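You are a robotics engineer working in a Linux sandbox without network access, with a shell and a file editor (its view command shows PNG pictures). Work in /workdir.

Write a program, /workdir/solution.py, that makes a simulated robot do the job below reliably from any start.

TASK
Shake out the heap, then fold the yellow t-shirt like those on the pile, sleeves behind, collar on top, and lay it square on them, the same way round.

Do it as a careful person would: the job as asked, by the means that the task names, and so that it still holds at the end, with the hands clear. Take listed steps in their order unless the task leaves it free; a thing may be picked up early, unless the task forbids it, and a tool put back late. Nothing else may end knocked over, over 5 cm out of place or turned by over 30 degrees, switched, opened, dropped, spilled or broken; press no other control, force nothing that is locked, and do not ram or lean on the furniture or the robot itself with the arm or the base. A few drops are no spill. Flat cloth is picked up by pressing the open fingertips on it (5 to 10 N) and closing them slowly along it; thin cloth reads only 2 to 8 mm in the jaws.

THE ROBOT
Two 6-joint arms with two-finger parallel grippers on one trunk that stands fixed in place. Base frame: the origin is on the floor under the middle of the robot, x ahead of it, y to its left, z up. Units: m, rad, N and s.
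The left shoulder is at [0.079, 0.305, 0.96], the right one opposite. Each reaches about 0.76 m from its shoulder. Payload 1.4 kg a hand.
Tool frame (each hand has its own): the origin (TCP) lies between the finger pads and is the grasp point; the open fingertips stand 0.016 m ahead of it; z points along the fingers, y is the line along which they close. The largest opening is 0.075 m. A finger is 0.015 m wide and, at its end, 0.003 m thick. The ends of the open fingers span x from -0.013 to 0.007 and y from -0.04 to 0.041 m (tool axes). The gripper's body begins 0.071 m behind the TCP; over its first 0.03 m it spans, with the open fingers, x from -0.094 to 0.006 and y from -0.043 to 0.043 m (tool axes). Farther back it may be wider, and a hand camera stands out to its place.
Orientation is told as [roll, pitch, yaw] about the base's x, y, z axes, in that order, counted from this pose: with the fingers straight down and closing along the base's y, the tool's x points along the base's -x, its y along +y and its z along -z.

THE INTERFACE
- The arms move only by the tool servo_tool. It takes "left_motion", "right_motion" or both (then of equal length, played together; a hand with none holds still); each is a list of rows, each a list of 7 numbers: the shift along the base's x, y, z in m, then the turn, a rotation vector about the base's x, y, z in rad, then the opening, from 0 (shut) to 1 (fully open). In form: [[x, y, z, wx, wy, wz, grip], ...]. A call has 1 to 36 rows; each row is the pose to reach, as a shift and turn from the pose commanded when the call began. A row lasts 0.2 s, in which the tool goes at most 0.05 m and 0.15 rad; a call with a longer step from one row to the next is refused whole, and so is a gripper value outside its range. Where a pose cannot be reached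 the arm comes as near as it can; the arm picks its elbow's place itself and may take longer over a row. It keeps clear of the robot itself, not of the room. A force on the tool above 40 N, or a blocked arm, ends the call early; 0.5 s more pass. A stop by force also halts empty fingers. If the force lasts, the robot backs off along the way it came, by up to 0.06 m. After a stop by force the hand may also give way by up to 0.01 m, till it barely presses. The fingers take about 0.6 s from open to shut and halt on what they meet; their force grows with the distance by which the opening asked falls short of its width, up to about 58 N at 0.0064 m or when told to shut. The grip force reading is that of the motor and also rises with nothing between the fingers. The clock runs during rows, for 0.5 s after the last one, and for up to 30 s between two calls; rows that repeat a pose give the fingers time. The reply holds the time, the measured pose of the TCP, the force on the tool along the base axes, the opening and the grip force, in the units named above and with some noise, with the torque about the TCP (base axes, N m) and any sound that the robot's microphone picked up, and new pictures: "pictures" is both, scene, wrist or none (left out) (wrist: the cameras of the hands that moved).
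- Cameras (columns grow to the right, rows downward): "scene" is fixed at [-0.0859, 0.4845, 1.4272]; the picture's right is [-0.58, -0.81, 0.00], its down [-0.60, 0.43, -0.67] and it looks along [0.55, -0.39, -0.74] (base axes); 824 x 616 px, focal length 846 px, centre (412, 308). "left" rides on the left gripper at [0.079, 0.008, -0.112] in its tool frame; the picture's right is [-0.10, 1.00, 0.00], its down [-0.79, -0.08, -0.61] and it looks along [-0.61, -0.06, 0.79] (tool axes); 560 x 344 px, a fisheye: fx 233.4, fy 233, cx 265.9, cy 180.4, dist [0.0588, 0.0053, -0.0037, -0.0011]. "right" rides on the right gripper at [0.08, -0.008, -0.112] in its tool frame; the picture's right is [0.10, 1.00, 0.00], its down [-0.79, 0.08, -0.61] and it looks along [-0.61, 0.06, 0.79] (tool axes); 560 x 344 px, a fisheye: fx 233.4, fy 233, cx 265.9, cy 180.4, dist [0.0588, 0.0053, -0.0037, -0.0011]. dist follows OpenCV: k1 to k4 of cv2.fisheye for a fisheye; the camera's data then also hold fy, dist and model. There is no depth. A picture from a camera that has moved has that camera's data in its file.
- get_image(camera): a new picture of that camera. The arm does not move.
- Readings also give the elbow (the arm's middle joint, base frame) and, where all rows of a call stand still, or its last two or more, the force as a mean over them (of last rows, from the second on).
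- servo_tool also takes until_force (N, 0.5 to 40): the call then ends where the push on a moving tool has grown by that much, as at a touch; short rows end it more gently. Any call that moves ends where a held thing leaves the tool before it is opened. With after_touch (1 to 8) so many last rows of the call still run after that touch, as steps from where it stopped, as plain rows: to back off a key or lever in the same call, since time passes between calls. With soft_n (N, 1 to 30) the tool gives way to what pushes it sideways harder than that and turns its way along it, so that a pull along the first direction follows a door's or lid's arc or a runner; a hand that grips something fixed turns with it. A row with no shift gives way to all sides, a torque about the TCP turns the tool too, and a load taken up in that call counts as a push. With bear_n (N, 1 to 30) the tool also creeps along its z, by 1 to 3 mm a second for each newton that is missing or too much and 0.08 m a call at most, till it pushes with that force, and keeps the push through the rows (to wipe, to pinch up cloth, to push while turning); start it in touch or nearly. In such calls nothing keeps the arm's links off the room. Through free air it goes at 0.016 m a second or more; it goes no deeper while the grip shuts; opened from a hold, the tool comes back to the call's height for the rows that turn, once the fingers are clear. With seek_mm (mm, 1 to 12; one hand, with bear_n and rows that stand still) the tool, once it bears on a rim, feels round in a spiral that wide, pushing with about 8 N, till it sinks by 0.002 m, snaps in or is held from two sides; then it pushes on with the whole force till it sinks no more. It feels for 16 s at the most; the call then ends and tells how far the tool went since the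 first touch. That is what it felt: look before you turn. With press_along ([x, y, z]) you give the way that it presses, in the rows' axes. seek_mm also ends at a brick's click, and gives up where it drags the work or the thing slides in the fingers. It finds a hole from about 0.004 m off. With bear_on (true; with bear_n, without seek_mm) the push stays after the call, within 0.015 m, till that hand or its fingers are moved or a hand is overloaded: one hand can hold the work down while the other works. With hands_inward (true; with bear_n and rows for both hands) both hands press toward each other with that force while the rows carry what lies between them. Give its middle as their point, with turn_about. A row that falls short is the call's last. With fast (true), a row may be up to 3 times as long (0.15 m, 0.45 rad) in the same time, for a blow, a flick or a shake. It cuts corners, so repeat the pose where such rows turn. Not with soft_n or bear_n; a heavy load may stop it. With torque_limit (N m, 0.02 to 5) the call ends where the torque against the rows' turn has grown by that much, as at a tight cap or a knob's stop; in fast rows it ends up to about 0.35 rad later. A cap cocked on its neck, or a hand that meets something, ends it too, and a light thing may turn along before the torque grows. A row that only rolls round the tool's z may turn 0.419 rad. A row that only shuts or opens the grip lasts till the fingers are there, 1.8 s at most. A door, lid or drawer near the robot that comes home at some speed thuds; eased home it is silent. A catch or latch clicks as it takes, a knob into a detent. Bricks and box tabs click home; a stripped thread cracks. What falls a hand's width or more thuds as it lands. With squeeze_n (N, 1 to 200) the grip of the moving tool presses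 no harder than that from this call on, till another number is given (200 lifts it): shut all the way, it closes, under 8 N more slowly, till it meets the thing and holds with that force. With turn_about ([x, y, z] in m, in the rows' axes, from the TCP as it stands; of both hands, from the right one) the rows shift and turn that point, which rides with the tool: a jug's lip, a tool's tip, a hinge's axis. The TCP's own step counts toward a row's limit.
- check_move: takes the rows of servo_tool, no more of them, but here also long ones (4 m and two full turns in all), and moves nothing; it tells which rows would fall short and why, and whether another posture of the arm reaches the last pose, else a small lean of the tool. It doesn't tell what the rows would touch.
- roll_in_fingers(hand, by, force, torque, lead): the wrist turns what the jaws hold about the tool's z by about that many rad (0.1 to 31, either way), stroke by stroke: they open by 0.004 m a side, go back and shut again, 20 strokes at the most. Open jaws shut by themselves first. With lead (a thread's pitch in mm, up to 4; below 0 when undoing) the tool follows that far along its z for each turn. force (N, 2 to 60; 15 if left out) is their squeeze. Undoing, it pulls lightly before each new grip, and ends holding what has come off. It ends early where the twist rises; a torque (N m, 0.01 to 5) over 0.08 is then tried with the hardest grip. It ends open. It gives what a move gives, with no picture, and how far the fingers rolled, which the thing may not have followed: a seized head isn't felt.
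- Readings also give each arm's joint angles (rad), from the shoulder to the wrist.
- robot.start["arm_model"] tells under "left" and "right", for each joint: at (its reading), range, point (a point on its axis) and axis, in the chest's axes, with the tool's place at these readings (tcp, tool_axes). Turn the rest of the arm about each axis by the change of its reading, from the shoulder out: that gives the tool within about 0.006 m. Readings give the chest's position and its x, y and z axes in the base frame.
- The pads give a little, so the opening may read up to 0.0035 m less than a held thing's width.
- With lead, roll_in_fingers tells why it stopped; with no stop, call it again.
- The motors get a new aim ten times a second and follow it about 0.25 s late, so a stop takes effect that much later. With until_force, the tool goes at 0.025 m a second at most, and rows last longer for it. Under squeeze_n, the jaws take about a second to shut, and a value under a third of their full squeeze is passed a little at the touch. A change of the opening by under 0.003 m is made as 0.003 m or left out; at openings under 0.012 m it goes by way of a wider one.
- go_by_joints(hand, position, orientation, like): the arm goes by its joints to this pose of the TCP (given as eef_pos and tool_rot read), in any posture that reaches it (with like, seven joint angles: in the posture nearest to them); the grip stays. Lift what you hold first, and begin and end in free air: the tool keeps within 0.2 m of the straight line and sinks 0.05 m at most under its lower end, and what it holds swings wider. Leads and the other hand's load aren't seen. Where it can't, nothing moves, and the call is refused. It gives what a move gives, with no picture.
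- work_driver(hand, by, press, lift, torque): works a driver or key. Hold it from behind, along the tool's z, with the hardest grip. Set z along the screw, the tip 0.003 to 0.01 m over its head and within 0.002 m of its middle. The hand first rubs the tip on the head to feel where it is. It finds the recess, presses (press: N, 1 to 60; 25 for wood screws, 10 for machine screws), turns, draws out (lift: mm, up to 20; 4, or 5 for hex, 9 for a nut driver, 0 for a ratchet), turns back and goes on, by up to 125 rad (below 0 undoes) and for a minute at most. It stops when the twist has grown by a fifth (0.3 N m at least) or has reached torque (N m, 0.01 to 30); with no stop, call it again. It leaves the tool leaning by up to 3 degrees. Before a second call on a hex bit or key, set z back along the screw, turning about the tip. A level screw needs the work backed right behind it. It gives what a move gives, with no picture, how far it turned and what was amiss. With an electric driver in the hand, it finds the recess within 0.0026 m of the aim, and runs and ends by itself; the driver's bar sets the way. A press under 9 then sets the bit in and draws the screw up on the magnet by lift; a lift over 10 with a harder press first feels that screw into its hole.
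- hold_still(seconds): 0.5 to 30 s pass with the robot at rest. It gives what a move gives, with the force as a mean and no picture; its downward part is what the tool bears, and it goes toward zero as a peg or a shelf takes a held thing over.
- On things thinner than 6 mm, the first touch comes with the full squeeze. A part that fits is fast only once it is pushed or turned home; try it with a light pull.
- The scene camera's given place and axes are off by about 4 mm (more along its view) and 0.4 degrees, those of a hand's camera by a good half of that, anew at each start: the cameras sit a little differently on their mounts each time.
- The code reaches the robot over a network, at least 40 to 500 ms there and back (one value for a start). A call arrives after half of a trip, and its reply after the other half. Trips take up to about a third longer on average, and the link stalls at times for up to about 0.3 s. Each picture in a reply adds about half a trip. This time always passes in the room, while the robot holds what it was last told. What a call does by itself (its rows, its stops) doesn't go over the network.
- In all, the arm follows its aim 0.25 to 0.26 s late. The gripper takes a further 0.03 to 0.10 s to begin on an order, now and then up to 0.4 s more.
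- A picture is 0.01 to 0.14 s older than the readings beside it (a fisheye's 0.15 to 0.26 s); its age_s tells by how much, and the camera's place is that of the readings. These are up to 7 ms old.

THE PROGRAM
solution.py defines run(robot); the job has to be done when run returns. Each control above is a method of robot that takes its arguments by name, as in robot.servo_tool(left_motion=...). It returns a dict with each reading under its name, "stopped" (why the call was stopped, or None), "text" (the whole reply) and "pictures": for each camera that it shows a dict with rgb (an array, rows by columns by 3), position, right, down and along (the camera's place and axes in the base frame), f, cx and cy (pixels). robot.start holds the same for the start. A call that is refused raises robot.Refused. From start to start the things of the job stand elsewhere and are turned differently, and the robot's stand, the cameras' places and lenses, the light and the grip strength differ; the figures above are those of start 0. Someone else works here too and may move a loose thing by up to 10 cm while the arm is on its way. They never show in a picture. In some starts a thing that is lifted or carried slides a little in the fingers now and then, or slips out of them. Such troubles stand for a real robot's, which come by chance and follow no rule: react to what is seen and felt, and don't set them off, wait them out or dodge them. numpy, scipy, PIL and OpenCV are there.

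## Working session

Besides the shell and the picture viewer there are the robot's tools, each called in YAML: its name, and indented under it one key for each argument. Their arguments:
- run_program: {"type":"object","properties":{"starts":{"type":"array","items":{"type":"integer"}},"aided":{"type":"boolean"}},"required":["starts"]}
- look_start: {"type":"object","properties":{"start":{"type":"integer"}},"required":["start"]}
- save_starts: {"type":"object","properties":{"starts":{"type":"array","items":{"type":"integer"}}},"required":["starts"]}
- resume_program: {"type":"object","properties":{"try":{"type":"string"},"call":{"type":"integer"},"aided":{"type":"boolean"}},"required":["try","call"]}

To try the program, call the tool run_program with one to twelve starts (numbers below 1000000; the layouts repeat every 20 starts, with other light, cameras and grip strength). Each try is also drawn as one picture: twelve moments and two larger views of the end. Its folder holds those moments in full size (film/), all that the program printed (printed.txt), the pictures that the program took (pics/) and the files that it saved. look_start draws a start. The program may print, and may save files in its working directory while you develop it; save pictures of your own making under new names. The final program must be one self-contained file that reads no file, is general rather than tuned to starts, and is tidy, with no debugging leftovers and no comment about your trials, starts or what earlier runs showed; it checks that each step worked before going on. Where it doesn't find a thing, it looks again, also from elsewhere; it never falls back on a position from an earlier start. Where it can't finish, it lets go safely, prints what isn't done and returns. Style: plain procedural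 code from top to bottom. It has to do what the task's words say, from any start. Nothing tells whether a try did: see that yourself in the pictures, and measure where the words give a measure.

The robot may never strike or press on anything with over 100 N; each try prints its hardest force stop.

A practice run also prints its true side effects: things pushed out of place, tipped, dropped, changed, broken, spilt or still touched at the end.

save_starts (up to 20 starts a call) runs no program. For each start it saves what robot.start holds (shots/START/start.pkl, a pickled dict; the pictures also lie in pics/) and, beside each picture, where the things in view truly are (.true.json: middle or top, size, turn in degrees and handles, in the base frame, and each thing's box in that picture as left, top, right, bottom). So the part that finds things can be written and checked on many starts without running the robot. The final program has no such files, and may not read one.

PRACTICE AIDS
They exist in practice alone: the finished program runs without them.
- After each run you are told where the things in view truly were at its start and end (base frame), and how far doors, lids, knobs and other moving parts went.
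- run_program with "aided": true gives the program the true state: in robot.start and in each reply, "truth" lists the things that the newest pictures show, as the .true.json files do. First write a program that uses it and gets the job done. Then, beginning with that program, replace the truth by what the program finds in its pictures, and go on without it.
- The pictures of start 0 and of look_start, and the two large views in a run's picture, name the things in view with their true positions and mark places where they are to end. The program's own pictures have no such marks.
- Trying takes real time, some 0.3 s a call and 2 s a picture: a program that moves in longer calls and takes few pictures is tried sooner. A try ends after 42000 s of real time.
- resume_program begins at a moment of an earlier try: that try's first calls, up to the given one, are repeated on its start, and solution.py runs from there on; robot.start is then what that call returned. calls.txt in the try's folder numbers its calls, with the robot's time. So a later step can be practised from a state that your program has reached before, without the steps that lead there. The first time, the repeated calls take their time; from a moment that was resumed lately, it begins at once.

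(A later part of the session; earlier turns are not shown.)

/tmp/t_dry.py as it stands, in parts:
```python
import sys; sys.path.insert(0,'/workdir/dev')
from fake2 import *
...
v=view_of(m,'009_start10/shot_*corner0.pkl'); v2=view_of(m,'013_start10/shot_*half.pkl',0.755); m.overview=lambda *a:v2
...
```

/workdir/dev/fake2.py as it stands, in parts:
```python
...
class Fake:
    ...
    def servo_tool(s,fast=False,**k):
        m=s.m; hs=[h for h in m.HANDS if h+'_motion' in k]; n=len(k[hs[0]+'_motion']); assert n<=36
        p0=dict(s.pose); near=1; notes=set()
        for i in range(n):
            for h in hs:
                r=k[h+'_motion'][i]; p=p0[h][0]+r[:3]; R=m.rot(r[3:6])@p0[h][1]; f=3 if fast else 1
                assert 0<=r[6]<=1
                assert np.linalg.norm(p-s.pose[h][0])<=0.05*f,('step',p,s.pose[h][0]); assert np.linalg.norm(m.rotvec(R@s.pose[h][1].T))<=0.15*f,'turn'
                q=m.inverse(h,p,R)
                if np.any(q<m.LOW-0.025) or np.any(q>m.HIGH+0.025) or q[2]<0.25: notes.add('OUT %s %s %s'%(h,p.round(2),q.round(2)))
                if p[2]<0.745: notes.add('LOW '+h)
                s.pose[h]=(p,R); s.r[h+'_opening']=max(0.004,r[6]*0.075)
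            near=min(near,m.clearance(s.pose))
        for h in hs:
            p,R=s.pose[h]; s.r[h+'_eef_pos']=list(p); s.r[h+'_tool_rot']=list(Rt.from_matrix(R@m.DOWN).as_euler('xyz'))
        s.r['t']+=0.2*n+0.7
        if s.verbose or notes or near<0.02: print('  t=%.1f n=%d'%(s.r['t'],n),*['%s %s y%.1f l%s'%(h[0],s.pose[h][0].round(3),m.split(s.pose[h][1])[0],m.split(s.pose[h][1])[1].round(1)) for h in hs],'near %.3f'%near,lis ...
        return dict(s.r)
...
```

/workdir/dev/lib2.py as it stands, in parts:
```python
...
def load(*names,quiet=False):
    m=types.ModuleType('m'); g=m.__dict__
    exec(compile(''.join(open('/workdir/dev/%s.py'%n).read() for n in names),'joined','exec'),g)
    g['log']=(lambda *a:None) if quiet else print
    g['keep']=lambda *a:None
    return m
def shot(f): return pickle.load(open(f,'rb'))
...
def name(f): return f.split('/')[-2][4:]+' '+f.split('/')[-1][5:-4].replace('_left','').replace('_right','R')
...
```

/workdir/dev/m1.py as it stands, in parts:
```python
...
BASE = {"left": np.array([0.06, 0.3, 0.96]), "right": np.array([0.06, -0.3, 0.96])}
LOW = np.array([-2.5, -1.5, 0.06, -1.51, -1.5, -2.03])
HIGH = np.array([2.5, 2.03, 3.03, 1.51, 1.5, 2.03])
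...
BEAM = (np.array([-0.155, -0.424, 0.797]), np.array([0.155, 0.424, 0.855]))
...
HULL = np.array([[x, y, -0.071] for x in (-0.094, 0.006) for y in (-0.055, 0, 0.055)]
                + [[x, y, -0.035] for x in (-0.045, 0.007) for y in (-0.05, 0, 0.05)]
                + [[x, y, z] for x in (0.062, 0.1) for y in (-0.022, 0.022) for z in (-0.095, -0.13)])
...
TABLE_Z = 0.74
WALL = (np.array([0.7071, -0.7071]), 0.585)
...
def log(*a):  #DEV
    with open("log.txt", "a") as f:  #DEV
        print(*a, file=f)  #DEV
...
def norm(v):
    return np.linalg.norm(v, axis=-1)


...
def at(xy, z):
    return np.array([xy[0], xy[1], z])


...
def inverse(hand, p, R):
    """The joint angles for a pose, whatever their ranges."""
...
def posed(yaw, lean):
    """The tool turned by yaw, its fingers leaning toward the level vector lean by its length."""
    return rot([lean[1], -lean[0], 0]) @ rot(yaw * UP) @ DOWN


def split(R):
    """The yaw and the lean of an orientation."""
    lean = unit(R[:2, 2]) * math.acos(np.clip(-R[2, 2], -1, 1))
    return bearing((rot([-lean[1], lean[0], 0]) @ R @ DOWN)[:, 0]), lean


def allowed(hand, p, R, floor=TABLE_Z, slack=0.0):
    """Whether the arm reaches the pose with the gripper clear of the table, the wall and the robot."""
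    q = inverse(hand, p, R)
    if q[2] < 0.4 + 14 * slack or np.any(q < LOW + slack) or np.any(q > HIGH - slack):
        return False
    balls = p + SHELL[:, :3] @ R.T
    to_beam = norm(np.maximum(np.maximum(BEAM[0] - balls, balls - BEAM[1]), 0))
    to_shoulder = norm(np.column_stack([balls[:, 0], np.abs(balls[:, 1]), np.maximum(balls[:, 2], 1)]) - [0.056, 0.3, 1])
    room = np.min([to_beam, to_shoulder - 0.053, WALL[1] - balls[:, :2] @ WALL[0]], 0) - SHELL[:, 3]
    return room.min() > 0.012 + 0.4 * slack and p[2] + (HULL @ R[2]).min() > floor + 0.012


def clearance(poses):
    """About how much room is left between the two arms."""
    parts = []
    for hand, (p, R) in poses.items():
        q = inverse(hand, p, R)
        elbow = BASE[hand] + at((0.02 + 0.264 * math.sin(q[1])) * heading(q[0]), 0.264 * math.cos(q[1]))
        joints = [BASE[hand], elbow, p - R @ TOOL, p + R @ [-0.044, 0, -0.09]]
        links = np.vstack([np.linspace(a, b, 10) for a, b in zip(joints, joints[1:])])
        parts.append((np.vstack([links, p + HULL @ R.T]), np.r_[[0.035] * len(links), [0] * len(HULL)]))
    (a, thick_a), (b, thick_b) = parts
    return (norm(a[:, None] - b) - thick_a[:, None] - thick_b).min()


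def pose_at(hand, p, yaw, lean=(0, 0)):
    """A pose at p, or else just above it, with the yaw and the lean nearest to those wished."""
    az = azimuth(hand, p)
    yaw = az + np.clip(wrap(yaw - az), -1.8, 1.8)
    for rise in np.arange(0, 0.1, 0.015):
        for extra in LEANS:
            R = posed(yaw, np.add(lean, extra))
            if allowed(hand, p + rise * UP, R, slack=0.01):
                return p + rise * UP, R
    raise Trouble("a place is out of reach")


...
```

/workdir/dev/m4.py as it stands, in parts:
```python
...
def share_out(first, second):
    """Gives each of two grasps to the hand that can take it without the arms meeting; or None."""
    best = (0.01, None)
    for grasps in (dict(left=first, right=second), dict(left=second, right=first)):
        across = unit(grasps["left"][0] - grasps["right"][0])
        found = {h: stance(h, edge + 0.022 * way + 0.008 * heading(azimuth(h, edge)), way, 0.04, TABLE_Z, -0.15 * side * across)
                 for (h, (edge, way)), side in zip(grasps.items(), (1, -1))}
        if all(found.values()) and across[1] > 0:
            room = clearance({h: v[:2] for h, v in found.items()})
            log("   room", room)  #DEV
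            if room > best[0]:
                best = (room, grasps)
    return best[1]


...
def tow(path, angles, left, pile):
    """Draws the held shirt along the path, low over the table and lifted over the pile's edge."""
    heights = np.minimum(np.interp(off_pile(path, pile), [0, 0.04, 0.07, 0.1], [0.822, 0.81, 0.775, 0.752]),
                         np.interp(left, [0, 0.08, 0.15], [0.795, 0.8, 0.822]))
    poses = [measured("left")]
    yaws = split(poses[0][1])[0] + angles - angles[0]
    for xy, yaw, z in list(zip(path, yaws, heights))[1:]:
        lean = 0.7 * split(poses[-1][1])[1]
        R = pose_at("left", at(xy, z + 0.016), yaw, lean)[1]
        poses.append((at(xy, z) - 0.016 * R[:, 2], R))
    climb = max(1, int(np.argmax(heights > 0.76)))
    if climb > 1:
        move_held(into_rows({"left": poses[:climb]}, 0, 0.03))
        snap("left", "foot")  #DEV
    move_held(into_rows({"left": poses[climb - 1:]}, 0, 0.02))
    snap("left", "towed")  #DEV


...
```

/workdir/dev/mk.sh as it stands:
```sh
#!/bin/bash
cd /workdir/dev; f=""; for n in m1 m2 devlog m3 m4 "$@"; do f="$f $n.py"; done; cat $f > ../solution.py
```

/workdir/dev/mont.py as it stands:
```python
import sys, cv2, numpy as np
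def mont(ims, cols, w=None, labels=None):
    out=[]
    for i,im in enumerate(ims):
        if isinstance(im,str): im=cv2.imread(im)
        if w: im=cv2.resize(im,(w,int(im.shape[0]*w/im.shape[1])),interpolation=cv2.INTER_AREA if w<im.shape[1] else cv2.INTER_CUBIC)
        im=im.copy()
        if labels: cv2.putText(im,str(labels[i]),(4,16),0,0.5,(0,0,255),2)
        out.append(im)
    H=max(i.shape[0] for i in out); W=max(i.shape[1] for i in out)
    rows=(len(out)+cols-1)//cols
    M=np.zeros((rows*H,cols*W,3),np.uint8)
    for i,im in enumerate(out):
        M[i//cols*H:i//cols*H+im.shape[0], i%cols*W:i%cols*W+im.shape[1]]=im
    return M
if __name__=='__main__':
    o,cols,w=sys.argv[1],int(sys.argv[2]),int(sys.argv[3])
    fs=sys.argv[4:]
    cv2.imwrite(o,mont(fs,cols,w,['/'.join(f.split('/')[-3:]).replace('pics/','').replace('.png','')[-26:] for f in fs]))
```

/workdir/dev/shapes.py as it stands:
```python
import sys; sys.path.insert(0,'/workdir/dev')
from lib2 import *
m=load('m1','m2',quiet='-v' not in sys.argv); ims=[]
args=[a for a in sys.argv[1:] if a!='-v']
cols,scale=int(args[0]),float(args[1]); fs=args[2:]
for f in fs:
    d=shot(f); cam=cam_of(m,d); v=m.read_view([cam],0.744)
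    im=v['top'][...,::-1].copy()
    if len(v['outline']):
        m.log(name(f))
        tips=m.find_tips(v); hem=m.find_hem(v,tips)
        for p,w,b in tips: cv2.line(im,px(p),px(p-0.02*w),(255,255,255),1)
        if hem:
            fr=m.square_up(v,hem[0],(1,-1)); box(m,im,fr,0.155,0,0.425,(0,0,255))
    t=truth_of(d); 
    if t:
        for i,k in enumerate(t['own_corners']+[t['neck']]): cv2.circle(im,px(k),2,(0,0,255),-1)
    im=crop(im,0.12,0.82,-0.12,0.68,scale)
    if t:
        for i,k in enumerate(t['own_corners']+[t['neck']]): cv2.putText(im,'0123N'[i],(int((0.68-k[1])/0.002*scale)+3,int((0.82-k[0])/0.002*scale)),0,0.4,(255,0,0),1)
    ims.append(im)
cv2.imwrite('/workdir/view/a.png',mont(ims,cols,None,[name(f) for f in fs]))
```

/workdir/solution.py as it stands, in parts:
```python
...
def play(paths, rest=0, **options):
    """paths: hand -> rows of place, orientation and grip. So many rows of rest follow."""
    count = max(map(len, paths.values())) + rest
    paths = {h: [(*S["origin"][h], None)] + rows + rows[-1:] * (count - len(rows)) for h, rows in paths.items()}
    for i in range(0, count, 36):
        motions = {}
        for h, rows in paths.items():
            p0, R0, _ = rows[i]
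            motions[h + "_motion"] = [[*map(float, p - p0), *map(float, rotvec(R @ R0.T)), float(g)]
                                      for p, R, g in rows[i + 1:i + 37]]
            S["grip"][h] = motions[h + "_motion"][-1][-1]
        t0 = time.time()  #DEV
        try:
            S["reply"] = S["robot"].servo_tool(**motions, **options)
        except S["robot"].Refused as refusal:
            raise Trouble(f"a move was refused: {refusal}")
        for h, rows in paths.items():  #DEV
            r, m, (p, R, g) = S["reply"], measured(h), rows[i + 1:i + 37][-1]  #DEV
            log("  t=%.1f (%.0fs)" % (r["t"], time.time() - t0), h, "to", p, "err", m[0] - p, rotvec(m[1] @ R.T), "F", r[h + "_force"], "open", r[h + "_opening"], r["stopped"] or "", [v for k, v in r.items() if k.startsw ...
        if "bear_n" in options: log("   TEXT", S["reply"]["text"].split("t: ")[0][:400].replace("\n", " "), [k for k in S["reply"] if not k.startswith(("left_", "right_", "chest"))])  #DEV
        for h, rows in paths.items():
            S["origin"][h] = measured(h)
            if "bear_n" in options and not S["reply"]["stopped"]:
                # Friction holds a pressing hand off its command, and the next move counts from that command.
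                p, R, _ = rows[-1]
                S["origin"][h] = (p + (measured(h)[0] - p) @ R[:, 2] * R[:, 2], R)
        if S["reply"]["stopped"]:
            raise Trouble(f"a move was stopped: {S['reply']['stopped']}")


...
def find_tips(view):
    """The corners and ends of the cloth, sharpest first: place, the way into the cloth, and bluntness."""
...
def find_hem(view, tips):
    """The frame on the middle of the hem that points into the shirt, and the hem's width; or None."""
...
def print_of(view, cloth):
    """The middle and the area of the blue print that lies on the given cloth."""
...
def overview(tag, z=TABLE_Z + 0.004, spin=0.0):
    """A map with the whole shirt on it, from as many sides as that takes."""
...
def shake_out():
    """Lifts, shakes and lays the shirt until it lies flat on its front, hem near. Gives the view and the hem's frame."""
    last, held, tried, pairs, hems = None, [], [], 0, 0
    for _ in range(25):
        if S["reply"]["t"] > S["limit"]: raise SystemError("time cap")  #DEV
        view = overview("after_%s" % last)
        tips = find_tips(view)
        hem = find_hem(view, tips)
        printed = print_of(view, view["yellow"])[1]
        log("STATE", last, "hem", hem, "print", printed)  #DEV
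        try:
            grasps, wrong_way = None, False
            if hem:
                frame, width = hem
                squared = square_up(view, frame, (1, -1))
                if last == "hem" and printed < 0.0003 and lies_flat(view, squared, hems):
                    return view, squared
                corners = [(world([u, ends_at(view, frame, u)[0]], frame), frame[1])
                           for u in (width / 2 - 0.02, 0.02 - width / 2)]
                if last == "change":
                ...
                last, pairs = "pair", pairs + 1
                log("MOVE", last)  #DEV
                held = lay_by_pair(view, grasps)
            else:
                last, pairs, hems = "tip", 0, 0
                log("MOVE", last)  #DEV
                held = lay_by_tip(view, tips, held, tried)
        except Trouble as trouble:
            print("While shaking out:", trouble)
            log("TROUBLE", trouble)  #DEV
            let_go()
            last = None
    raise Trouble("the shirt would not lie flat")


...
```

```bash
cd /workdir; cat > dev/ed.py <<'E'
def sub(p,a,b,n=1):
    p='/workdir/dev/%s.py'%p
    s=open(p).read(); assert s.count(a)>=1,(p,a); assert n==0 or s.count(a)==1,('many',p,a); open(p,'w').write(s.replace(a,b))
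def between(p,a,b,new):
    p='/workdir/dev/%s.py'%p
    s=open(p).read(); i=s.index(a); j=s.index(b,i+1) if b else len(s); open(p,'w').write(s[:i]+new+s[j:])
E
python3 - <<'E'
import sys; sys.path.insert(0,'/workdir/dev')
from ed import *
between('m1','BEAM = ','TIPS = ','''BEAM = (np.array([-0.166, -0.435, 0.8]), np.array([0.166, 0.435, 0.86]))
SHELL = np.array([[x, side * y, z, radius] for side in (1, -1) for x, y, z, radius in (
    (0.005, 0.02, 0.01, 0.002), (0.004, 0.03, -0.043, 0.005), (-0.039, 0.018, -0.034, 0.015), (0.091, 0, -0.119, 0.01),
    (-0.004, 0.035, -0.065, 0.01), (-0.076, 0.025, -0.067, 0.023), (-0.049, 0, -0.144, 0.026))])
''')
sub('m1','0.585)','0.575)')
between('m1','def allowed(','def clearance(','''def room(p, R):
    """How far the gripper stays from the beam, the shoulders and the wall."""
    x, y, z = balls = (p + SHELL[:, :3] @ R.T).T
    to_beam = norm(np.maximum(np.maximum(BEAM[0] - balls.T, balls.T - BEAM[1]), 0))
    to_shoulder = norm(np.column_stack([x, np.abs(y), np.maximum(z - 0.02, 0.96)]) - BASE["left"]) - 0.065
    return (np.min([to_beam, to_shoulder, WALL[1] - WALL[0] @ [x, y]], 0) - SHELL[:, 3]).min()


def allowed(hand, p, R, floor=TABLE_Z, slack=0.0):
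    """Whether the arm reaches the pose with the gripper clear of the table, the wall and the robot."""
    q = inverse(hand, p, R)
    return (q[2] > 0.4 + 14 * slack and np.all(q > LOW + slack) and np.all(q < HIGH - slack)
            and p[2] + (HULL @ R[2]).min() > floor + 0.012 and room(p, R) > 0.008 + 0.7 * slack)


''')
sub('m1','def pose_at(hand, p, yaw, lean=(0, 0)):','def pose_at(hand, p, yaw, lean=(0, 0), slack=0.01):')
sub('m1','R, slack=0.01):\n                return p + rise','R, slack=slack):\n                return p + rise')
sub('m4','R = pose_at("left", at(xy, z + 0.016), yaw, lean)[1]','R = pose_at("left", at(xy, z + 0.016), yaw, lean, 0.01 * (z < 0.78))[1]')
sub('m4','''            room = clearance({h: v[:2] for h, v in found.items()})
            log("   room", room)  #DEV
            if room > best[0]:
                best = (room, grasps)''','''            gap = clearance({h: v[:2] for h, v in found.items()})
            log("   room", gap)  #DEV
            if gap > best[0]:
                best = (gap, grasps)''')
sub('fake2',"                if p[2]<0.745","                if m.room(p,R)<0.004: notes.add('ROOM %s %.3f'%(h,m.room(p,R)))\n                if p[2]<0.745")
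from lib2 import *
m=load('m1',quiet=True)
for p,y,l in [((0.229,0.184,0.777),-0.6,(0,0)),((0.207,0.19,0.80),-0.6,(0,0.1)),((0.215,0.188,0.785),-0.6,(0,0.05)),((0.203,0.389,0.875),0.87,(-0.29,-0.34))]: print(m.room(np.array(p),m.posed(y,l)))
E
python3 /tmp/t_dry.py 2>&1 | grep -v "0.407 0.204" | cut -c1-170 > /tmp/dry.txt; grep -E "OUT|LOW|ROOM|Error|Trouble|near 0.0[012]" /tmp/dry.txt; tail -32 /tmp/dry.txt | grep -B1 -A1 "0.8[01]"|grep -v "0.552 0.281"; grep -A7 "== corner" /tmp/dry.txt | tail -7;  grep -A6 "== x" /tmp/dry.txt | tail -6
```

```text
0.02600000000000003
0.014588769327266068
0.022538855890812455
0.015983278698356175
  t=287.9 n=12 l [0.033 0.526 0.862] y2.7 l[0. 0.] near 0.524 
  t=298.6 n=7 l [0.527 0.278 0.752] y-1.5 l[-0. -0.] near 0.367 
  t=306.5 n=36 l [0.075 0.807 0.768] y1.8 l[0.  0.2] near 0.382 
  t=307.4 n=1 l [0.066 0.783 0.77 ] y1.9 l[0.  0.1] near 0.527 
  t=311.9 n=19 l [0.009 0.472 0.811] y2.7 l[ 0.  -0.2] near 0.527 
  t=314.0 n=7 l [0.007 0.476 0.924] y2.7 l[ 0.  -0.2] near 0.527 
--
  t=322.3 n=15 l [0.003 0.555 0.862] y1.8 l[0. 0.] near 0.526 
--
  t=337.7 n=26 l [0.235 0.661 0.77 ] y1.4 l[0. 0.] near 0.380 
  t=342.0 n=18 l [-0.057  0.538  0.811] y1.8 l[0. 0.] near 0.527 
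  t=344.1 n=7 l [-0.062  0.537  0.916] y1.8 l[0. 0.] near 0.527 
--
  t=355.3 n=15 l [-0.057  0.56   0.862] y2.3 l[0. 0.] near 0.526 
--
  t=372.7 n=33 l [0.108 0.754 0.771] y1.7 l[0.  0.1] near 0.382 
  t=377.0 n=18 l [-0.106  0.52   0.811] y2.3 l[0. 0.] near 0.527 
  t=379.1 n=7 l [-0.11   0.517  0.916] y2.3 l[0. 0.] near 0.527 
  t=204.7 n=20 l [0.215 0.183 0.82 ] y-0.4 l[-0.4  0.2] near 0.265 
  t=206.0 n=3 l [0.218 0.182 0.767] y-0.4 l[-0.4  0.2] near 0.298 
  t=208.1 n=7 l [0.221 0.203 0.756] y-0.4 l[-0.4  0.2] near 0.313 
  t=210.0 n=6 l [0.25  0.293 0.77 ] y-0.4 l[-0.3 -0.6] near 0.345 
  t=212.3 n=8 l [0.266 0.328 0.89 ] y-0.4 l[-0.3 -0.6] near 0.455 
== x
  t=220.5 n=15 l [0.281 0.401 0.819] y1.2 l[-0.1 -0.3] r [0.234 0.258 0.821] y-0.5 l[-0.4  0.5] near 0.067 
  t=220.5 n=15 l [0.281 0.401 0.819] y1.2 l[-0.1 -0.3] r [0.234 0.258 0.821] y-0.5 l[-0.4  0.5] near 0.067 
  t=221.8 n=3 l [0.282 0.403 0.767] y1.2 l[-0.1 -0.3] r [0.237 0.254 0.767] y-0.8 l[-0.4  0.5] near 0.067 
  t=223.9 n=7 l [0.3   0.393 0.755] y1.2 l[-0.1 -0.3] r [0.248 0.273 0.757] y-0.8 l[-0.4  0.5] near 0.044 
  t=227.2 n=13 l [0.626 0.265 0.777] y1.2 l[ 0.3 -0.2] r [0.567 0.145 0.778] y-0.8 l[0.5 0.7] near 0.053 
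  t=229.5 n=8 l [0.627 0.268 0.893] y1.2 l[ 0.3 -0.1] r [0.553 0.11  0.895] y-0.8 l[0.5 0.7] near 0.053 
== flip
```

```bash
cd /workdir; python3 - <<'E'
import sys; sys.path.insert(0,'/workdir/dev')
from lib2 import *
m=load('m1',quiet=True)
for f in sorted(glob.glob('runs/016_start10/shot_0[23]*right_hover.pkl')):
    d=shot(f); print(name(f),d['pose'][0],m.split(d['pose'][1]))
for y in (-0.6,-0.55,-0.45,-0.35):
  print(y,[round(m.room(np.array((0.205,0.188,0.803)),m.posed(y,l)),3) for l in ((0,0),(0,0.1),(0.1,0),(0.1,0.1))])
print(m.room(np.array((0.186,0.388,0.82)),m.posed(0.87,(-0.29,-0.34))),m.room(np.array((0.19,0.388,0.845)),m.posed(0.87,(-0.29,-0.34))))
E
grep "PINCH right" runs/016_start10/log.txt | tail -4
```

```text
start10 022_148R_hover [0.29  0.165 0.827] (1.214152840589361, array([0.215, 0.321]))
start10 026_179R_hover [0.242 0.158 0.82 ] (1.309389417908699, array([0.167, 0.147]))
start10 030_209R_hover [0.23  0.158 0.822] (1.2131612663780482, array([0.185, 0.124]))
start10 034_241R_hover [0.224 0.157 0.822] (1.2748986481808604, array([0.187, 0.137]))
-0.6 [np.float64(0.014), np.float64(0.013), np.float64(0.007), np.float64(0.007)]
-0.55 [np.float64(0.015), np.float64(0.015), np.float64(0.009), np.float64(0.008)]
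-0.45 [np.float64(0.017), np.float64(0.017), np.float64(0.012), np.float64(0.011)]
-0.35 [np.float64(0.02), np.float64(0.02), np.float64(0.015), np.float64(0.015)]
-0.002 0.0010103629336572512
PINCH right (array([0.261, 0.192]), array([ 0.951, -0.308])) (1.2573443370829251, array([0.062, 0.19 ]))
PINCH right (array([0.226, 0.189]), array([ 0.973, -0.23 ])) (1.3385761420070619, array([0.035, 0.146]))
PINCH right (array([0.212, 0.193]), array([ 0.948, -0.318])) (1.246949339410857, array([0.048, 0.142]))
PINCH right (array([0.211, 0.196]), array([ 0.937, -0.35 ])) (1.3127713685412068, array([0.038, 0.145]))
```

```bash
cd /workdir; python3 - <<'E'
import sys; sys.path.insert(0,'/workdir/dev')
from lib2 import *
m=load('m1',quiet=True)
for l in ((0,0),(0.1,0.1),(0.15,0.1),(0.2,0.1),(0.2,0.2),(0.1,0.2),(0.0,0.2),(0.3,0)):
  print(l,[round(float(m.room(np.array(p),m.posed(1.22,l))),3) for p in ((0.229,0.184,0.777),(0.212,0.188,0.795),(0.205,0.188,0.803))])
E
```

```text
(0, 0) [0.022, 0.005, 0.001]
(0.1, 0.1) [0.015, -0.002, -0.004]
(0.15, 0.1) [0.012, -0.005, -0.006]
(0.2, 0.1) [0.009, -0.008, -0.008]
(0.2, 0.2) [0.003, -0.008, -0.008]
(0.1, 0.2) [0.015, -0.002, -0.004]
(0.0, 0.2) [0.022, 0.005, 0.002]
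(0.3, 0) [0.004, -0.01, -0.01]
```

```bash
cd /workdir; python3 - <<'E'
import sys; sys.path.insert(0,'/workdir/dev')
from ed import *
sub('m4','''        view = overview("after_%s" % last)
        tips = find_tips(view)
        hem = find_hem(view, tips)
        printed = print_of(view, view["yellow"])[1]
        log("STATE", last, "hem", hem, "print", printed)  #DEV
        try:
''','''        try:
            view = overview("after_%s" % last)
            tips = find_tips(view)
            hem = find_hem(view, tips)
            printed = print_of(view, view["yellow"])[1]
            log("STATE", last, "hem", hem, "print", printed)  #DEV
''')
sub('m4','''            print("While shaking out:", trouble)
''','''            print("While shaking out:", str(trouble)[:70])
''')
sub('m1','h, "to", p, "err"','h, "to", p, "y%.1f" % split(R)[0], np.round(split(R)[1], 1), "err"')
E
dev/mk.sh; python3 -m py_compile solution.py
```

```text
(no output)
```

run_program:
  starts: [0,1,2,3,4,5,6,7,8,9,10,11]
  aided: true

```text
start 0: the program ran to its end; ended at 380 s after 153 calls; force stops 0; side effects: none; picture: runs/019_start0/film.png
truly, at the start (base frame, m): yellow t-shirt middle [0.317, 0.342, 0.767], its own corners (two of the hem, then the upper outer ends) [[0.336, 0.289, 0.742], [0.386, 0.355, 0.742], [0.398, 0.397, 0.741], [0.277, 0.26, 0.741]], the middle of its top edge [0.285, 0.442, 0.749], 20% lying open; folded white t-shirt middle [0.078, 0.584, 0.771], turned -43.0 degrees; folded blue t-shirt middle [0.082, 0.595, 0.75], turned -46.0 degrees
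truly, at the end (base frame, m): yellow t-shirt middle [0.626, 0.16, 0.755], its own corners (two of the hem, then the upper outer ends) [[0.634, 0.116, 0.767], [0.715, 0.157, 0.761], [0.677, 0.171, 0.755], [0.614, 0.108, 0.762]], the middle of its top edge [0.707, 0.099, 0.742], 27% lying open
Starting over: a move was refused: row 1 steps farther than a row can; nothing moved
The shirt is not folded and stacked.

start 1: the program ran to its end; ended at 265 s after 114 calls; force stops 3, the hardest at 40 N; side effects: none; picture: runs/019_start1/film.png
truly, at the start (base frame, m): yellow t-shirt middle [0.314, 0.372, 0.767], its own corners (two of the hem, then the upper outer ends) [[0.301, 0.428, 0.742], [0.244, 0.367, 0.742], [0.228, 0.327, 0.741], [0.363, 0.45, 0.741]], the middle of its top edge [0.335, 0.27, 0.749], 20% lying open; folded white t-shirt middle [0.046, 0.622, 0.771], turned -60.0 degrees; folded blue t-shirt middle [0.053, 0.629, 0.75], turned -62.0 degrees
truly, at the end (base frame, m): yellow t-shirt middle [0.463, 0.239, 0.75], its own corners (two of the hem, then the upper outer ends) [[0.529, 0.008, 0.765], [0.315, 0.208, 0.755], [0.273, 0.301, 0.746], [0.63, 0.333, 0.761]], the middle of its top edge [0.498, 0.298, 0.742], 57% lying open
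While shaking out: a move was stopped: stopped in row 3 (left hand): the force on the too
While shaking out: a move was stopped: stopped in row 4 (left hand): the force on the too
While letting go: a move was stopped: stopped in row 4 (left hand): the force on the tool passed its limit at 40 N (the readings are from after the stop); the commanded pose is now the measured one
SystemError('time cap')

start 2: the program ran to its end; ended at 261 s after 95 calls; force stops 0; side effects: none; picture: runs/019_start2/film.png
truly, at the start (base frame, m): yellow t-shirt middle [0.328, 0.35, 0.767], its own corners (two of the hem, then the upper outer ends) [[0.383, 0.334, 0.742], [0.359, 0.414, 0.742], [0.332, 0.448, 0.741], [0.371, 0.269, 0.741]], the middle of its top edge [0.229, 0.383, 0.749], 20% lying open; folded white t-shirt middle [0.011, 0.572, 0.771], turned -47.0 degrees
truly, at the end (base frame, m): yellow t-shirt middle [0.507, 0.249, 0.745], its own corners (two of the hem, then the upper outer ends) [[0.356, 0.461, 0.742], [0.274, 0.152, 0.748], [0.532, -0.005, 0.757], [0.671, 0.458, 0.747]], the middle of its top edge [0.518, 0.249, 0.746], 75% lying open
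SystemError('time cap')

start 3: the program ran to its end; ended at 261 s after 115 calls; force stops 0; side effects: none; picture: runs/019_start3/film.png
truly, at the start (base frame, m): yellow t-shirt middle [0.314, 0.372, 0.767], its own corners (two of the hem, then the upper outer ends) [[0.3, 0.427, 0.742], [0.244, 0.367, 0.742], [0.228, 0.326, 0.741], [0.362, 0.45, 0.741]], the middle of its top edge [0.336, 0.27, 0.749], 20% lying open; folded white t-shirt middle [0.0, 0.594, 0.771], turned -48.0 degrees; folded blue t-shirt middle [0.007, 0.601, 0.75], turned -51.0 degrees
truly, at the end (base frame, m): yellow t-shirt middle [0.505, 0.242, 0.746], its own corners (two of the hem, then the upper outer ends) [[0.239, 0.158, 0.742], [0.345, 0.448, 0.749], [0.69, 0.403, 0.742], [0.572, 0.04, 0.741]], the middle of its top edge [0.667, 0.198, 0.743], 89% lying open
While shaking out: a move was stopped: stopped in row 7 (left hand): the held thing left 
Starting over: the fingers got no hold on the shirt
The shirt is not folded and stacked.

start 4: the program ran to its end; ended at 264 s after 108 calls; force stops 0; side effects: none; picture: runs/019_start4/film.png
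truly, at the start (base frame, m): yellow t-shirt middle [0.31, 0.371, 0.767], its own corners (two of the hem, then the upper outer ends) [[0.28, 0.42, 0.742], [0.244, 0.345, 0.742], [0.241, 0.302, 0.741], [0.333, 0.46, 0.741]], the middle of its top edge [0.36, 0.28, 0.749], 20% lying open; folded white t-shirt middle [0.089, 0.601, 0.771], turned -22.0 degrees; folded blue t-shirt middle [0.09, 0.611, 0.75], turned -24.0 degrees
truly, at the end (base frame, m): yellow t-shirt middle [0.422, 0.354, 0.754], its own corners (two of the hem, then the upper outer ends) [[0.434, 0.443, 0.742], [0.416, 0.426, 0.767], [0.418, 0.085, 0.749], [0.346, 0.548, 0.754]], the middle of its top edge [0.451, 0.328, 0.764], 37% lying open
While shaking out: a move was stopped: stopped in row 6 (left hand): the held thing left 
SystemError('time cap')

start 5: the program ran to its end; ended at 254 s after 111 calls; force stops 0; side effects: none; picture: runs/019_start5/film.png
truly, at the start (base frame, m): yellow t-shirt middle [0.315, 0.372, 0.767], its own corners (two of the hem, then the upper outer ends) [[0.305, 0.428, 0.742], [0.244, 0.371, 0.742], [0.226, 0.332, 0.741], [0.368, 0.447, 0.741]], the middle of its top edge [0.33, 0.269, 0.749], 21% lying open
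truly, at the end (base frame, m): yellow t-shirt middle [0.508, 0.243, 0.745], its own corners (two of the hem, then the upper outer ends) [[0.241, 0.173, 0.747], [0.356, 0.465, 0.75], [0.682, 0.418, 0.744], [0.542, 0.026, 0.741]], the middle of its top edge [0.691, 0.174, 0.742], 94% lying open
While shaking out: the fingers got no hold on the shirt
Starting over: the fingers got no hold on the shirt
The shirt is not folded and stacked.

start 6: the program ran to its end; ended at 281 s after 120 calls; force stops 0; side effects: none; picture: runs/019_start6/film.png
truly, at the start (base frame, m): yellow t-shirt middle [0.318, 0.343, 0.767], its own corners (two of the hem, then the upper outer ends) [[0.342, 0.291, 0.742], [0.386, 0.361, 0.742], [0.394, 0.404, 0.741], [0.285, 0.257, 0.741]], the middle of its top edge [0.278, 0.439, 0.749], 20% lying open
truly, at the end (base frame, m): yellow t-shirt middle [0.498, 0.241, 0.746], its own corners (two of the hem, then the upper outer ends) [[0.336, 0.449, 0.742], [0.283, 0.137, 0.743], [0.524, -0.011, 0.749], [0.67, 0.439, 0.764]], the middle of its top edge [0.516, 0.24, 0.746], 76% lying open
SystemError('time cap')

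start 7: the program ran to its end; ended at 271 s after 121 calls; force stops 0; side effects: none; picture: runs/019_start7/film.png
truly, at the start (base frame, m): yellow t-shirt middle [0.326, 0.366, 0.767], its own corners (two of the hem, then the upper outer ends) [[0.362, 0.411, 0.742], [0.279, 0.419, 0.742], [0.237, 0.408, 0.741], [0.417, 0.376, 0.741]], the middle of its top edge [0.258, 0.288, 0.749], 20% lying open
truly, at the end (base frame, m): yellow t-shirt middle [0.463, 0.309, 0.749], its own corners (two of the hem, then the upper outer ends) [[0.227, 0.189, 0.758], [0.5, 0.055, 0.742], [0.686, 0.309, 0.741], [0.333, 0.489, 0.752]], the middle of its top edge [0.484, 0.437, 0.742], 77% lying open
While shaking out: a move was refused: row 1 steps farther than a row can; nothing moved
While shaking out: a move was refused: row 1 steps farther than a row can; nothing moved
While shaking out: a move was refused: row 1 steps farther than a row can; nothing moved
While shaking out: a move was refused: row 1 steps farther than a row can; nothing moved
SystemError('time cap')

start 8: the program ran to its end; ended at 440 s after 189 calls; force stops 0; side effects: none; picture: runs/019_start8/film.png
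truly, at the start (base frame, m): yellow t-shirt middle [0.31, 0.371, 0.767], its own corners (two of the hem, then the upper outer ends) [[0.281, 0.42, 0.742], [0.244, 0.346, 0.742], [0.24, 0.302, 0.741], [0.333, 0.46, 0.741]], the middle of its top edge [0.36, 0.28, 0.749], 20% lying open
truly, at the end (base frame, m): yellow t-shirt middle [0.637, 0.212, 0.756], its own corners (two of the hem, then the upper outer ends) [[0.683, 0.07, 0.744], [0.726, 0.232, 0.767], [0.694, 0.256, 0.749], [0.645, 0.211, 0.753]], the middle of its top edge [0.737, 0.201, 0.746], 27% lying open
While shaking out: the fingers got no hold on the shirt
Starting over: the shirt's edge is out of reach
The shirt is not folded and stacked.

start 9: the program ran to its end; ended at 262 s after 119 calls; force stops 0; side effects: none; picture: runs/019_start9/film.png
truly, at the start (base frame, m): yellow t-shirt middle [0.33, 0.357, 0.767], its own corners (two of the hem, then the upper outer ends) [[0.386, 0.367, 0.742], [0.328, 0.427, 0.742], [0.289, 0.446, 0.741], [0.405, 0.305, 0.741]], the middle of its top edge [0.226, 0.341, 0.749], 20% lying open
truly, at the end (base frame, m): yellow t-shirt middle [0.511, 0.223, 0.753], its own corners (two of the hem, then the upper outer ends) [[0.622, 0.407, 0.742], [0.492, 0.383, 0.742], [0.465, 0.199, 0.77], [0.356, 0.244, 0.747]], the middle of its top edge [0.509, 0.043, 0.746], 46% lying open
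While shaking out: the fingers got no hold on the shirt
SystemError('time cap')

start 10: the program ran to its end; ended at 462 s after 183 calls; force stops 0; side effects: child tee is still touched; picture: runs/019_start10/film.png
truly, at the start (base frame, m): yellow t-shirt middle [0.326, 0.348, 0.767], its own corners (two of the hem, then the upper outer ends) [[0.378, 0.322, 0.742], [0.368, 0.405, 0.742], [0.347, 0.444, 0.741], [0.355, 0.261, 0.741]], the middle of its top edge [0.234, 0.397, 0.749], 20% lying open; folded white t-shirt middle [0.048, 0.572, 0.771], turned -40.0 degrees; folded blue t-shirt middle [0.05, 0.586, 0.75], turned -42.0 degrees
truly, at the end (base frame, m): yellow t-shirt middle [0.042, 0.545, 0.791], its own corners (two of the hem, then the upper outer ends) [[0.026, 0.65, 0.773], [0.159, 0.549, 0.765], [0.084, 0.558, 0.786], [0.005, 0.627, 0.793]], the middle of its top edge [0.122, 0.611, 0.762], 29% lying open

start 11: the program ran to its end; ended at 296 s after 118 calls; force stops 0; side effects: none; picture: runs/019_start11/film.png
truly, at the start (base frame, m): yellow t-shirt middle [0.324, 0.346, 0.767], its own corners (two of the hem, then the upper outer ends) [[0.369, 0.31, 0.742], [0.376, 0.393, 0.742], [0.364, 0.435, 0.741], [0.335, 0.255, 0.741]], the middle of its top edge [0.244, 0.413, 0.749], 20% lying open; folded white t-shirt middle [0.095, 0.602, 0.771], turned -44.0 degrees; folded blue t-shirt middle [0.099, 0.612, 0.75], turned -47.0 degrees
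truly, at the end (base frame, m): yellow t-shirt middle [0.458, 0.238, 0.751], its own corners (two of the hem, then the upper outer ends) [[0.528, -0.019, 0.752], [0.305, 0.176, 0.756], [0.303, 0.372, 0.752], [0.631, 0.325, 0.761]], the middle of its top edge [0.46, 0.359, 0.742], 61% lying open
While shaking out: the fingers got no hold on the shirt
SystemError('time cap')
```

```bash
cd /workdir; cat > dev/story.py <<'E'
import sys,re
for d in sys.argv[1:]:
    t=0; out=[]
    for l in open(d+'/log.txt'):
        m=re.match(r'  t=([\d.]+)',l)
        if m: t=float(m[1]); continue
        l=re.sub(r'array\(|np\.float\d+','',l.strip())
        if l.startswith('MOVE'): out.append('%d:%s'%(t,l.split()[1]))
        elif l.startswith('EMPTY'): out.append('E'+''.join(h[0] for h in re.findall('left|right',l)))
        elif l.startswith('TROUBLE'): out.append('!(%s)'%l[8:].replace('a move was ','').replace('stopped: stopped in ','')[:48])
        elif l.startswith('FLAT'): out.append('[%s]'%' '.join(l.split()[2:9:2]))
        elif l.startswith('STATE') and 'hem None' not in l: out.append('H%s'%('+' if float(l.split()[-1])>0.002 else '-' if float(l.split()[-1])<0.0003 else '?'))
        elif l.startswith(('HALF','FINAL','CHECK')): out.append(l[:70])
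        elif 'Error' in l and 'raise' not in l: out.append(l[:60])
    print(d.split('_')[-1],' '.join(out),'| end %d'%t)
E
python3 dev/story.py runs/019_start{0,1,2,3,4,5,6,7,8,9,10,11}; grep -m3 TEXT runs/019_start10/log.txt | cut -c1-300; grep -m6 -B3 TEXT runs/019_start10/log.txt | grep "t=" | cut -c1-170
```

```text
start0 3:tip 35:pair 65:tip 96:pair H- 126:hem H- [1.000 1.00 0.416 0.32] 160:sleeve 184:tuck 207:tuck El 240:tuck 264:sleeve 283:tuck 301:tuck 324:tuck 347:half HALF [0.222 0.203] 370:flip !(refused: row 1 steps farther than a row can; not) | end 380
start1 3:tip !(row 3 (left hand): the force on the tool passed ) 16:tip 47:pair 73:pair !(row 4 (left hand): the force on the tool passed ) 107:tip 140:pair 172:pair H- 203:hem H+ 228:change SystemError: time cap | end 264
start2 3:tip 35:pair 66:tip 99:pair H- 134:hem 165:tip 202:pair 232:pair SystemError: time cap | end 260
start3 3:tip 33:pair 61:pair Er !(row 7 (left hand): the held thing left the tool;) 93:tip 123:pair 154:pair 184:pair H- 212:hem H- [1.000 1.00 0.407 0.25] 240:sleeve El El El !(the fingers got no hold on the shirt) | end 261
start4 3:tip 33:pair 63:pair 94:pair 124:pair 154:tip 181:tip 213:pair !(row 6 (left hand): the held thing left the tool;) 237:tip SystemError: time cap | end 264
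start5 3:tip 40:pair 70:pair El El El !(the fingers got no hold on the shirt) 104:tip 138:pair 169:pair H- 200:hem H- [1.000 0.99 0.426 0.43] 229:sleeve El El El !(the fingers got no hold on the shirt) | end 253
start6 3:tip 33:pair Er 72:pair Er Er 115:pair Er 153:pair H+ 185:tip 217:pair 244:pair Er SystemError: time cap | end 281
start7 3:tip 33:tip 67:pair 97:pair H- 128:hem H+ 158:change H- 196:hem H+ 226:change !(refused: row 1 steps farther than a row can; not) H+ 238:change !(refused: row 1 steps farther than a row can; not) H+ 250:change !(refused: row 1 steps farther than a row can; not) H+ 262:change !(refused: row 1 steps farther than a row can; not) SystemError: time cap | end 270
start8 3:tip 34:pair 66:pair 95:pair El El El !(the fingers got no hold on the shirt) 130:tip 161:pair H- 191:hem H- [1.000 0.91 0.422 0.28] 220:sleeve El El 254:tuck 276:tuck 298:tuck 321:sleeve 340:tuck 362:tuck 385:tuck El El 417:half HALF [0.214 0.214] 439:flip !(the shirt's edge is out of reach) | end 439
start9 3:tip 32:pair El El 78:tip 110:pair El El El !(the fingers got no hold on the shirt) 150:tip 181:pair H- 210:pair 238:pair SystemError: time cap | end 262
start10 3:tip 33:pair 62:tip 94:pair El 134:pair 165:pair 195:pair H- 224:hem H- [1.000 1.00 0.413 0.18] 254:sleeve 277:tuck 300:tuck 324:sleeve 347:tuck 369:half HALF [0.214 0.208] 391:flip 426:tow FINAL ([-0.011, -0.013]), -0.017453292519943098) {'name': 'yellow t-sh | end 461
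start11 3:tip 34:pair H- 66:pair H- 98:pair El El El !(the fingers got no hold on the shirt) H- 135:tip 163:tip 196:pair H- 227:hem H+ 259:change SystemError: time cap | end 295
   TEXT  ['stopped', 'text', 't', "left joints allow a turn about the tool's z of", 'truth', 'pictures']
   TEXT  ['stopped', 'text', 't', "left joints allow a turn about the tool's z of", "right joints allow a turn about the tool's z of", 'truth', 'pictures']
   TEXT  ['stopped', 'text', 't', "left joints allow a turn about the tool's z of", 'truth', 'pictures']
  t=9.0 (18s) left to [0.397 0.258 0.764] y1.0 [-0.  0.] err [-0.001  0.     0.001] [ 0.005  0.007 -0.002] F [-3.9, 0.2, 2.3] open 0.0403   
  t=15.9 (205s) left to [0.381 0.27  0.752] y1.0 [-0.  0.] err [ 0.005 -0.004  0.006] [-0.02  -0.018  0.002] F [-0.3, -1.6, 7.5] open 0.0027   
  t=40.0 (13s) right to [0.427 0.07  0.765] y0.3 [0.2 0.1] err [-0.002  0.002  0.001] [-0.002  0.005 -0.004] F [4.1, 4.8, -1.1] open 0.0403   
  t=46.9 (248s) left to [0.451 0.476 0.753] y0.3 [-0.  -0.1] err [-0.001  0.003  0.006] [ 0.005  0.006 -0.009] F [-4.6, -0.3, 7.1] open 0.0023   
  t=46.9 (248s) right to [0.424 0.091 0.753] y0.3 [0.2 0.1] err [-0.001 -0.002  0.007] [-0.005 -0.     0.008] F [4.5, 3.3, 7.4] open 0.0034   
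  t=67.6 (7s) left to [0.456 0.257 0.764] y1.2 [ 0. -0.] err [-0.002  0.001 -0.001] [ 0.003  0.001 -0.004] F [1.5, -0.3, 0.8] open 0.0395   
  t=74.5 (195s) left to [0.475 0.25  0.752] y1.2 [ 0. -0.] err [-0.002 -0.001  0.004] [-0.012  0.007 -0.009] F [-3.3, 0.6, 8.5] open 0.0023   
  t=102.0 (13s) right to [0.421 0.063 0.765] y-0.1 [0.2 0. ] err [0.001 0.001 0.   ] [-0.001 -0.002 -0.005] F [-9.7, -7.1, 2.0] open 0.0395   
  t=108.8 (236s) left to [0.403 0.529 0.752] y-0.1 [-0. -0.] err [0.002 0.004 0.005] [ 0.016 -0.007 -0.011] F [-0.3, 0.3, 8.6] open 0.0   
  t=108.8 (236s) right to [0.425 0.084 0.753] y-0.1 [0.2 0. ] err [-0.001 -0.001  0.007] [-0.002  0.005  0.008] F [-3.7, -5.9, 9.2] open 0.0023   
  t=110.3 (36s) left to [0.404 0.533 0.797] y-0.1 [ 0. -0.] err [-0.002  0.001 -0.007] [0.001 0.005 0.001] F [-1.6, -0.3, -2.0] open 0.0403   
  t=111.6 (41s) left to [0.404 0.541 0.764] y-0.1 [-0. -0.] err [ 0.001 -0.     0.002] [ 0.005 -0.005 -0.004] F [-7.6, -4.2, 2.1] open 0.0403   
  t=118.5 (218s) left to [0.402 0.521 0.752] y-0.1 [-0. -0.] err [0.001 0.005 0.005] [ 0.021 -0.    -0.01 ] F [2.1, 1.8, 9.5] open 0.003   
  t=142.0 (17s) right to [0.349 0.251 0.762] y1.6 [0.  0.8] err [-0.    -0.     0.001] [-0.005 -0.001  0.005] F [-5.2, -8.0, 3.3] open 0.0403   
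  t=148.9 (203s) left to [0.68  0.414 0.754] y-0.2 [ 0.7 -0.2] err [ 0.029 -0.001 -0.005] [ 0.013 -0.054 -0.001] F [-7.1, -0.9, 8.4] open 0.0023   
  t=148.9 (203s) right to [0.369 0.259 0.754] y1.6 [0.  0.8] err [0.005 0.021 0.007] [ 0.07  -0.026  0.013] F [-4.3, -7.4, 8.4] open 0.0027   
```

```bash
cd /workdir; python3 - <<'E'
import re,glob,collections
tot=collections.Counter(); sim=collections.Counter()
for s in (0,3,5,8,10):
    L=open(f'runs/019_start{s}/log.txt').read().split('\n'); ts=[]; out=[]; mv=''; rows=[]
    for l in L:
        mm=re.match(r'  t=([\d.]+) \(([\d.]+)s\).*F \[(.*?)\] open ([\d.]+)',l)
        if l.startswith('MOVE'): mv=l.split()[1]
        if mm:
            t=float(mm[1])
            if not ts or ts[-1][0]!=t: ts.append([t,float(mm[2]),'other']); rows=[]
            rows.append('%s/%s'%(mm[3].split(',')[-1].strip(),round(float(mm[4])*1000,1)))
        if 'TEXT' in l: ts[-1][2]='bear'; out.append('%s %.1f(%d) %s'%(mv[:2],ts[-1][0]-ts[-2][0],ts[-1][1],','.join(rows)))
    print(s,' | '.join(out))
    for a,b in zip(ts,ts[1:]): tot[b[2]]+=b[1]; sim[b[2]]+=b[0]-a[0]
print(tot,sim)
E
```

```text
0 ti 6.9(208) 9.3/2.6 | pa 6.9(185) 8.6/2.0,8.5/2.6 | ti 6.9(190) 8.7/2.3 | pa 6.9(185) 8.6/2.6,9.0/2.6 | he 6.9(160) 8.8/2.6,7.8/2.0 | sl 6.9(199) 9.8/2.0 | tu 6.9(210) 7.5/2.0 | tu 6.9(238) 9.0/0.0 | tu 6.9(185) 10.7/1.7 | tu 6.9(187) 8.0/3.2 | sl 2.7(71) 8.4/3.2 | tu 2.1(31) 7.6/1.4 | tu 6.9(127) 8.3/1.7 | tu 6.9(141) 7.0/2.0 | ha 6.9(158) 8.6/2.9,11.1/2.9
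3 ti 6.8(240) 8.2/2.9 | pa 6.8(202) 8.2/1.6,7.1/2.7 | pa 3.6(131) 7.3/1.3,7.8/0.0 | pa 6.8(202) 10.9/1.8 | ti 6.8(218) 9.7/3.0 | pa 6.8(195) 7.8/2.5,8.0/3.2 | pa 6.7(178) 10.0/1.8,9.6/2.4 | pa 6.7(278) 8.2/2.3,9.3/2.5 | he 6.8(186) 7.8/2.8,8.3/2.7 | sl 2.0(40) 6.4/0.0 | sl 2.1(46) 9.9/0.0 | sl 2.0(34) 8.8/0.0
5 ti 6.9(220) 9.9/3.1 | pa 6.9(177) 8.6/2.3,6.9/2.4 | pa 6.9(185) 9.2/0.0,9.3/2.2 | pa 2.1(49) 6.6/0.0 | pa 2.1(47) 7.8/0.0 | ti 6.9(184) 7.7/2.9 | pa 6.9(241) 8.8/2.0,8.7/2.9 | pa 6.9(235) 7.9/2.5,10.1/2.7 | he 6.9(199) 8.2/2.6,8.3/2.8 | sl 2.2(39) 6.1/0.0 | sl 2.1(30) 10.0/0.0 | sl 3.1(72) 10.1/0.0
8 ti 6.8(205) 7.4/2.7 | pa 6.9(230) 9.0/1.9,8.9/2.7 | pa 6.8(227) 8.7/3.0,8.9/2.7 | pa 6.8(177) 10.8/0.0,9.3/2.7 | pa 2.0(58) 7.5/0.0 | pa 2.1(56) 7.5/0.0 | ti 6.9(185) 8.0/3.0 | pa 6.8(221) 9.3/2.7,8.6/3.4 | he 6.9(231) 7.9/3.0,8.6/2.7 | sl 2.2(35) 6.2/0.0 | sl 2.1(36) 8.7/0.0 | sl 6.9(144) 12.4/1.9 | tu 6.9(171) 7.8/2.7 | tu 6.9(174) 9.6/2.7 | tu 6.9(157) 7.9/3.4 | sl 2.8(67) 7.2/3.0 | tu 6.9(126) 9.0/2.3 | tu 6.9(112) 8.4/1.9 | tu 2.0(26) 8.2/0.0 | tu 2.1(37) 7.4/0.0 | tu 6.9(139) 12.0/3.4 | ha 6.9(106) 8.6/4.2,8.5/1.9
10 ti 6.9(205) 7.5/2.7 | pa 6.9(248) 7.1/2.3,7.4/3.4 | ti 6.9(195) 8.5/2.3 | pa 6.8(236) 8.6/0.0,9.2/2.3 | pa 6.9(218) 9.5/3.0 | pa 6.9(203) 8.4/2.3,8.4/2.7 | pa 6.8(279) 8.6/2.3,9.1/2.3 | pa 6.9(204) 9.3/2.7,8.2/2.3 | he 6.8(194) 7.9/2.3,8.2/3.4 | sl 6.8(140) 9.4/3.0 | tu 6.9(138) 8.6/3.0 | tu 6.9(149) 8.6/2.7 | sl 6.9(177) 7.2/3.4 | tu 6.9(121) 9.5/2.3 | ha 6.9(182) 8.6/2.7,10.1/4.2 | fl 6.8(147) 8.4/6.8,9.9/6.8 | to 6.9(173) 7.8/5.3
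Counter({'other': 15632.0, 'bear': 12232.0}) Counter({'other': 1322.9999999999993, 'bear': 453.4999999999999})
```

```bash
cd /workdir; python3 dev/shapes.py 6 0.6 runs/019_start10/shot_*left_{after_hem,side,half,flipped}*.pkl runs/019_start0/shot_*left_{after_hem,side,half}*.pkl; ls runs/019_start10 | tail -12
```

```text
shot_051_374_right_hover.pkl
shot_052_391_left_half.pkl
shot_053_395_left_hover.pkl
shot_054_395_right_hover.pkl
shot_055_418_left_pile.pkl
shot_056_421_left_pileclose.pkl
shot_057_426_left_flipped.pkl
shot_058_433_left_hover.pkl
shot_059_449_left_foot.pkl
shot_060_454_left_towed.pkl
shot_061_461_left_final.pkl
solution.py
```

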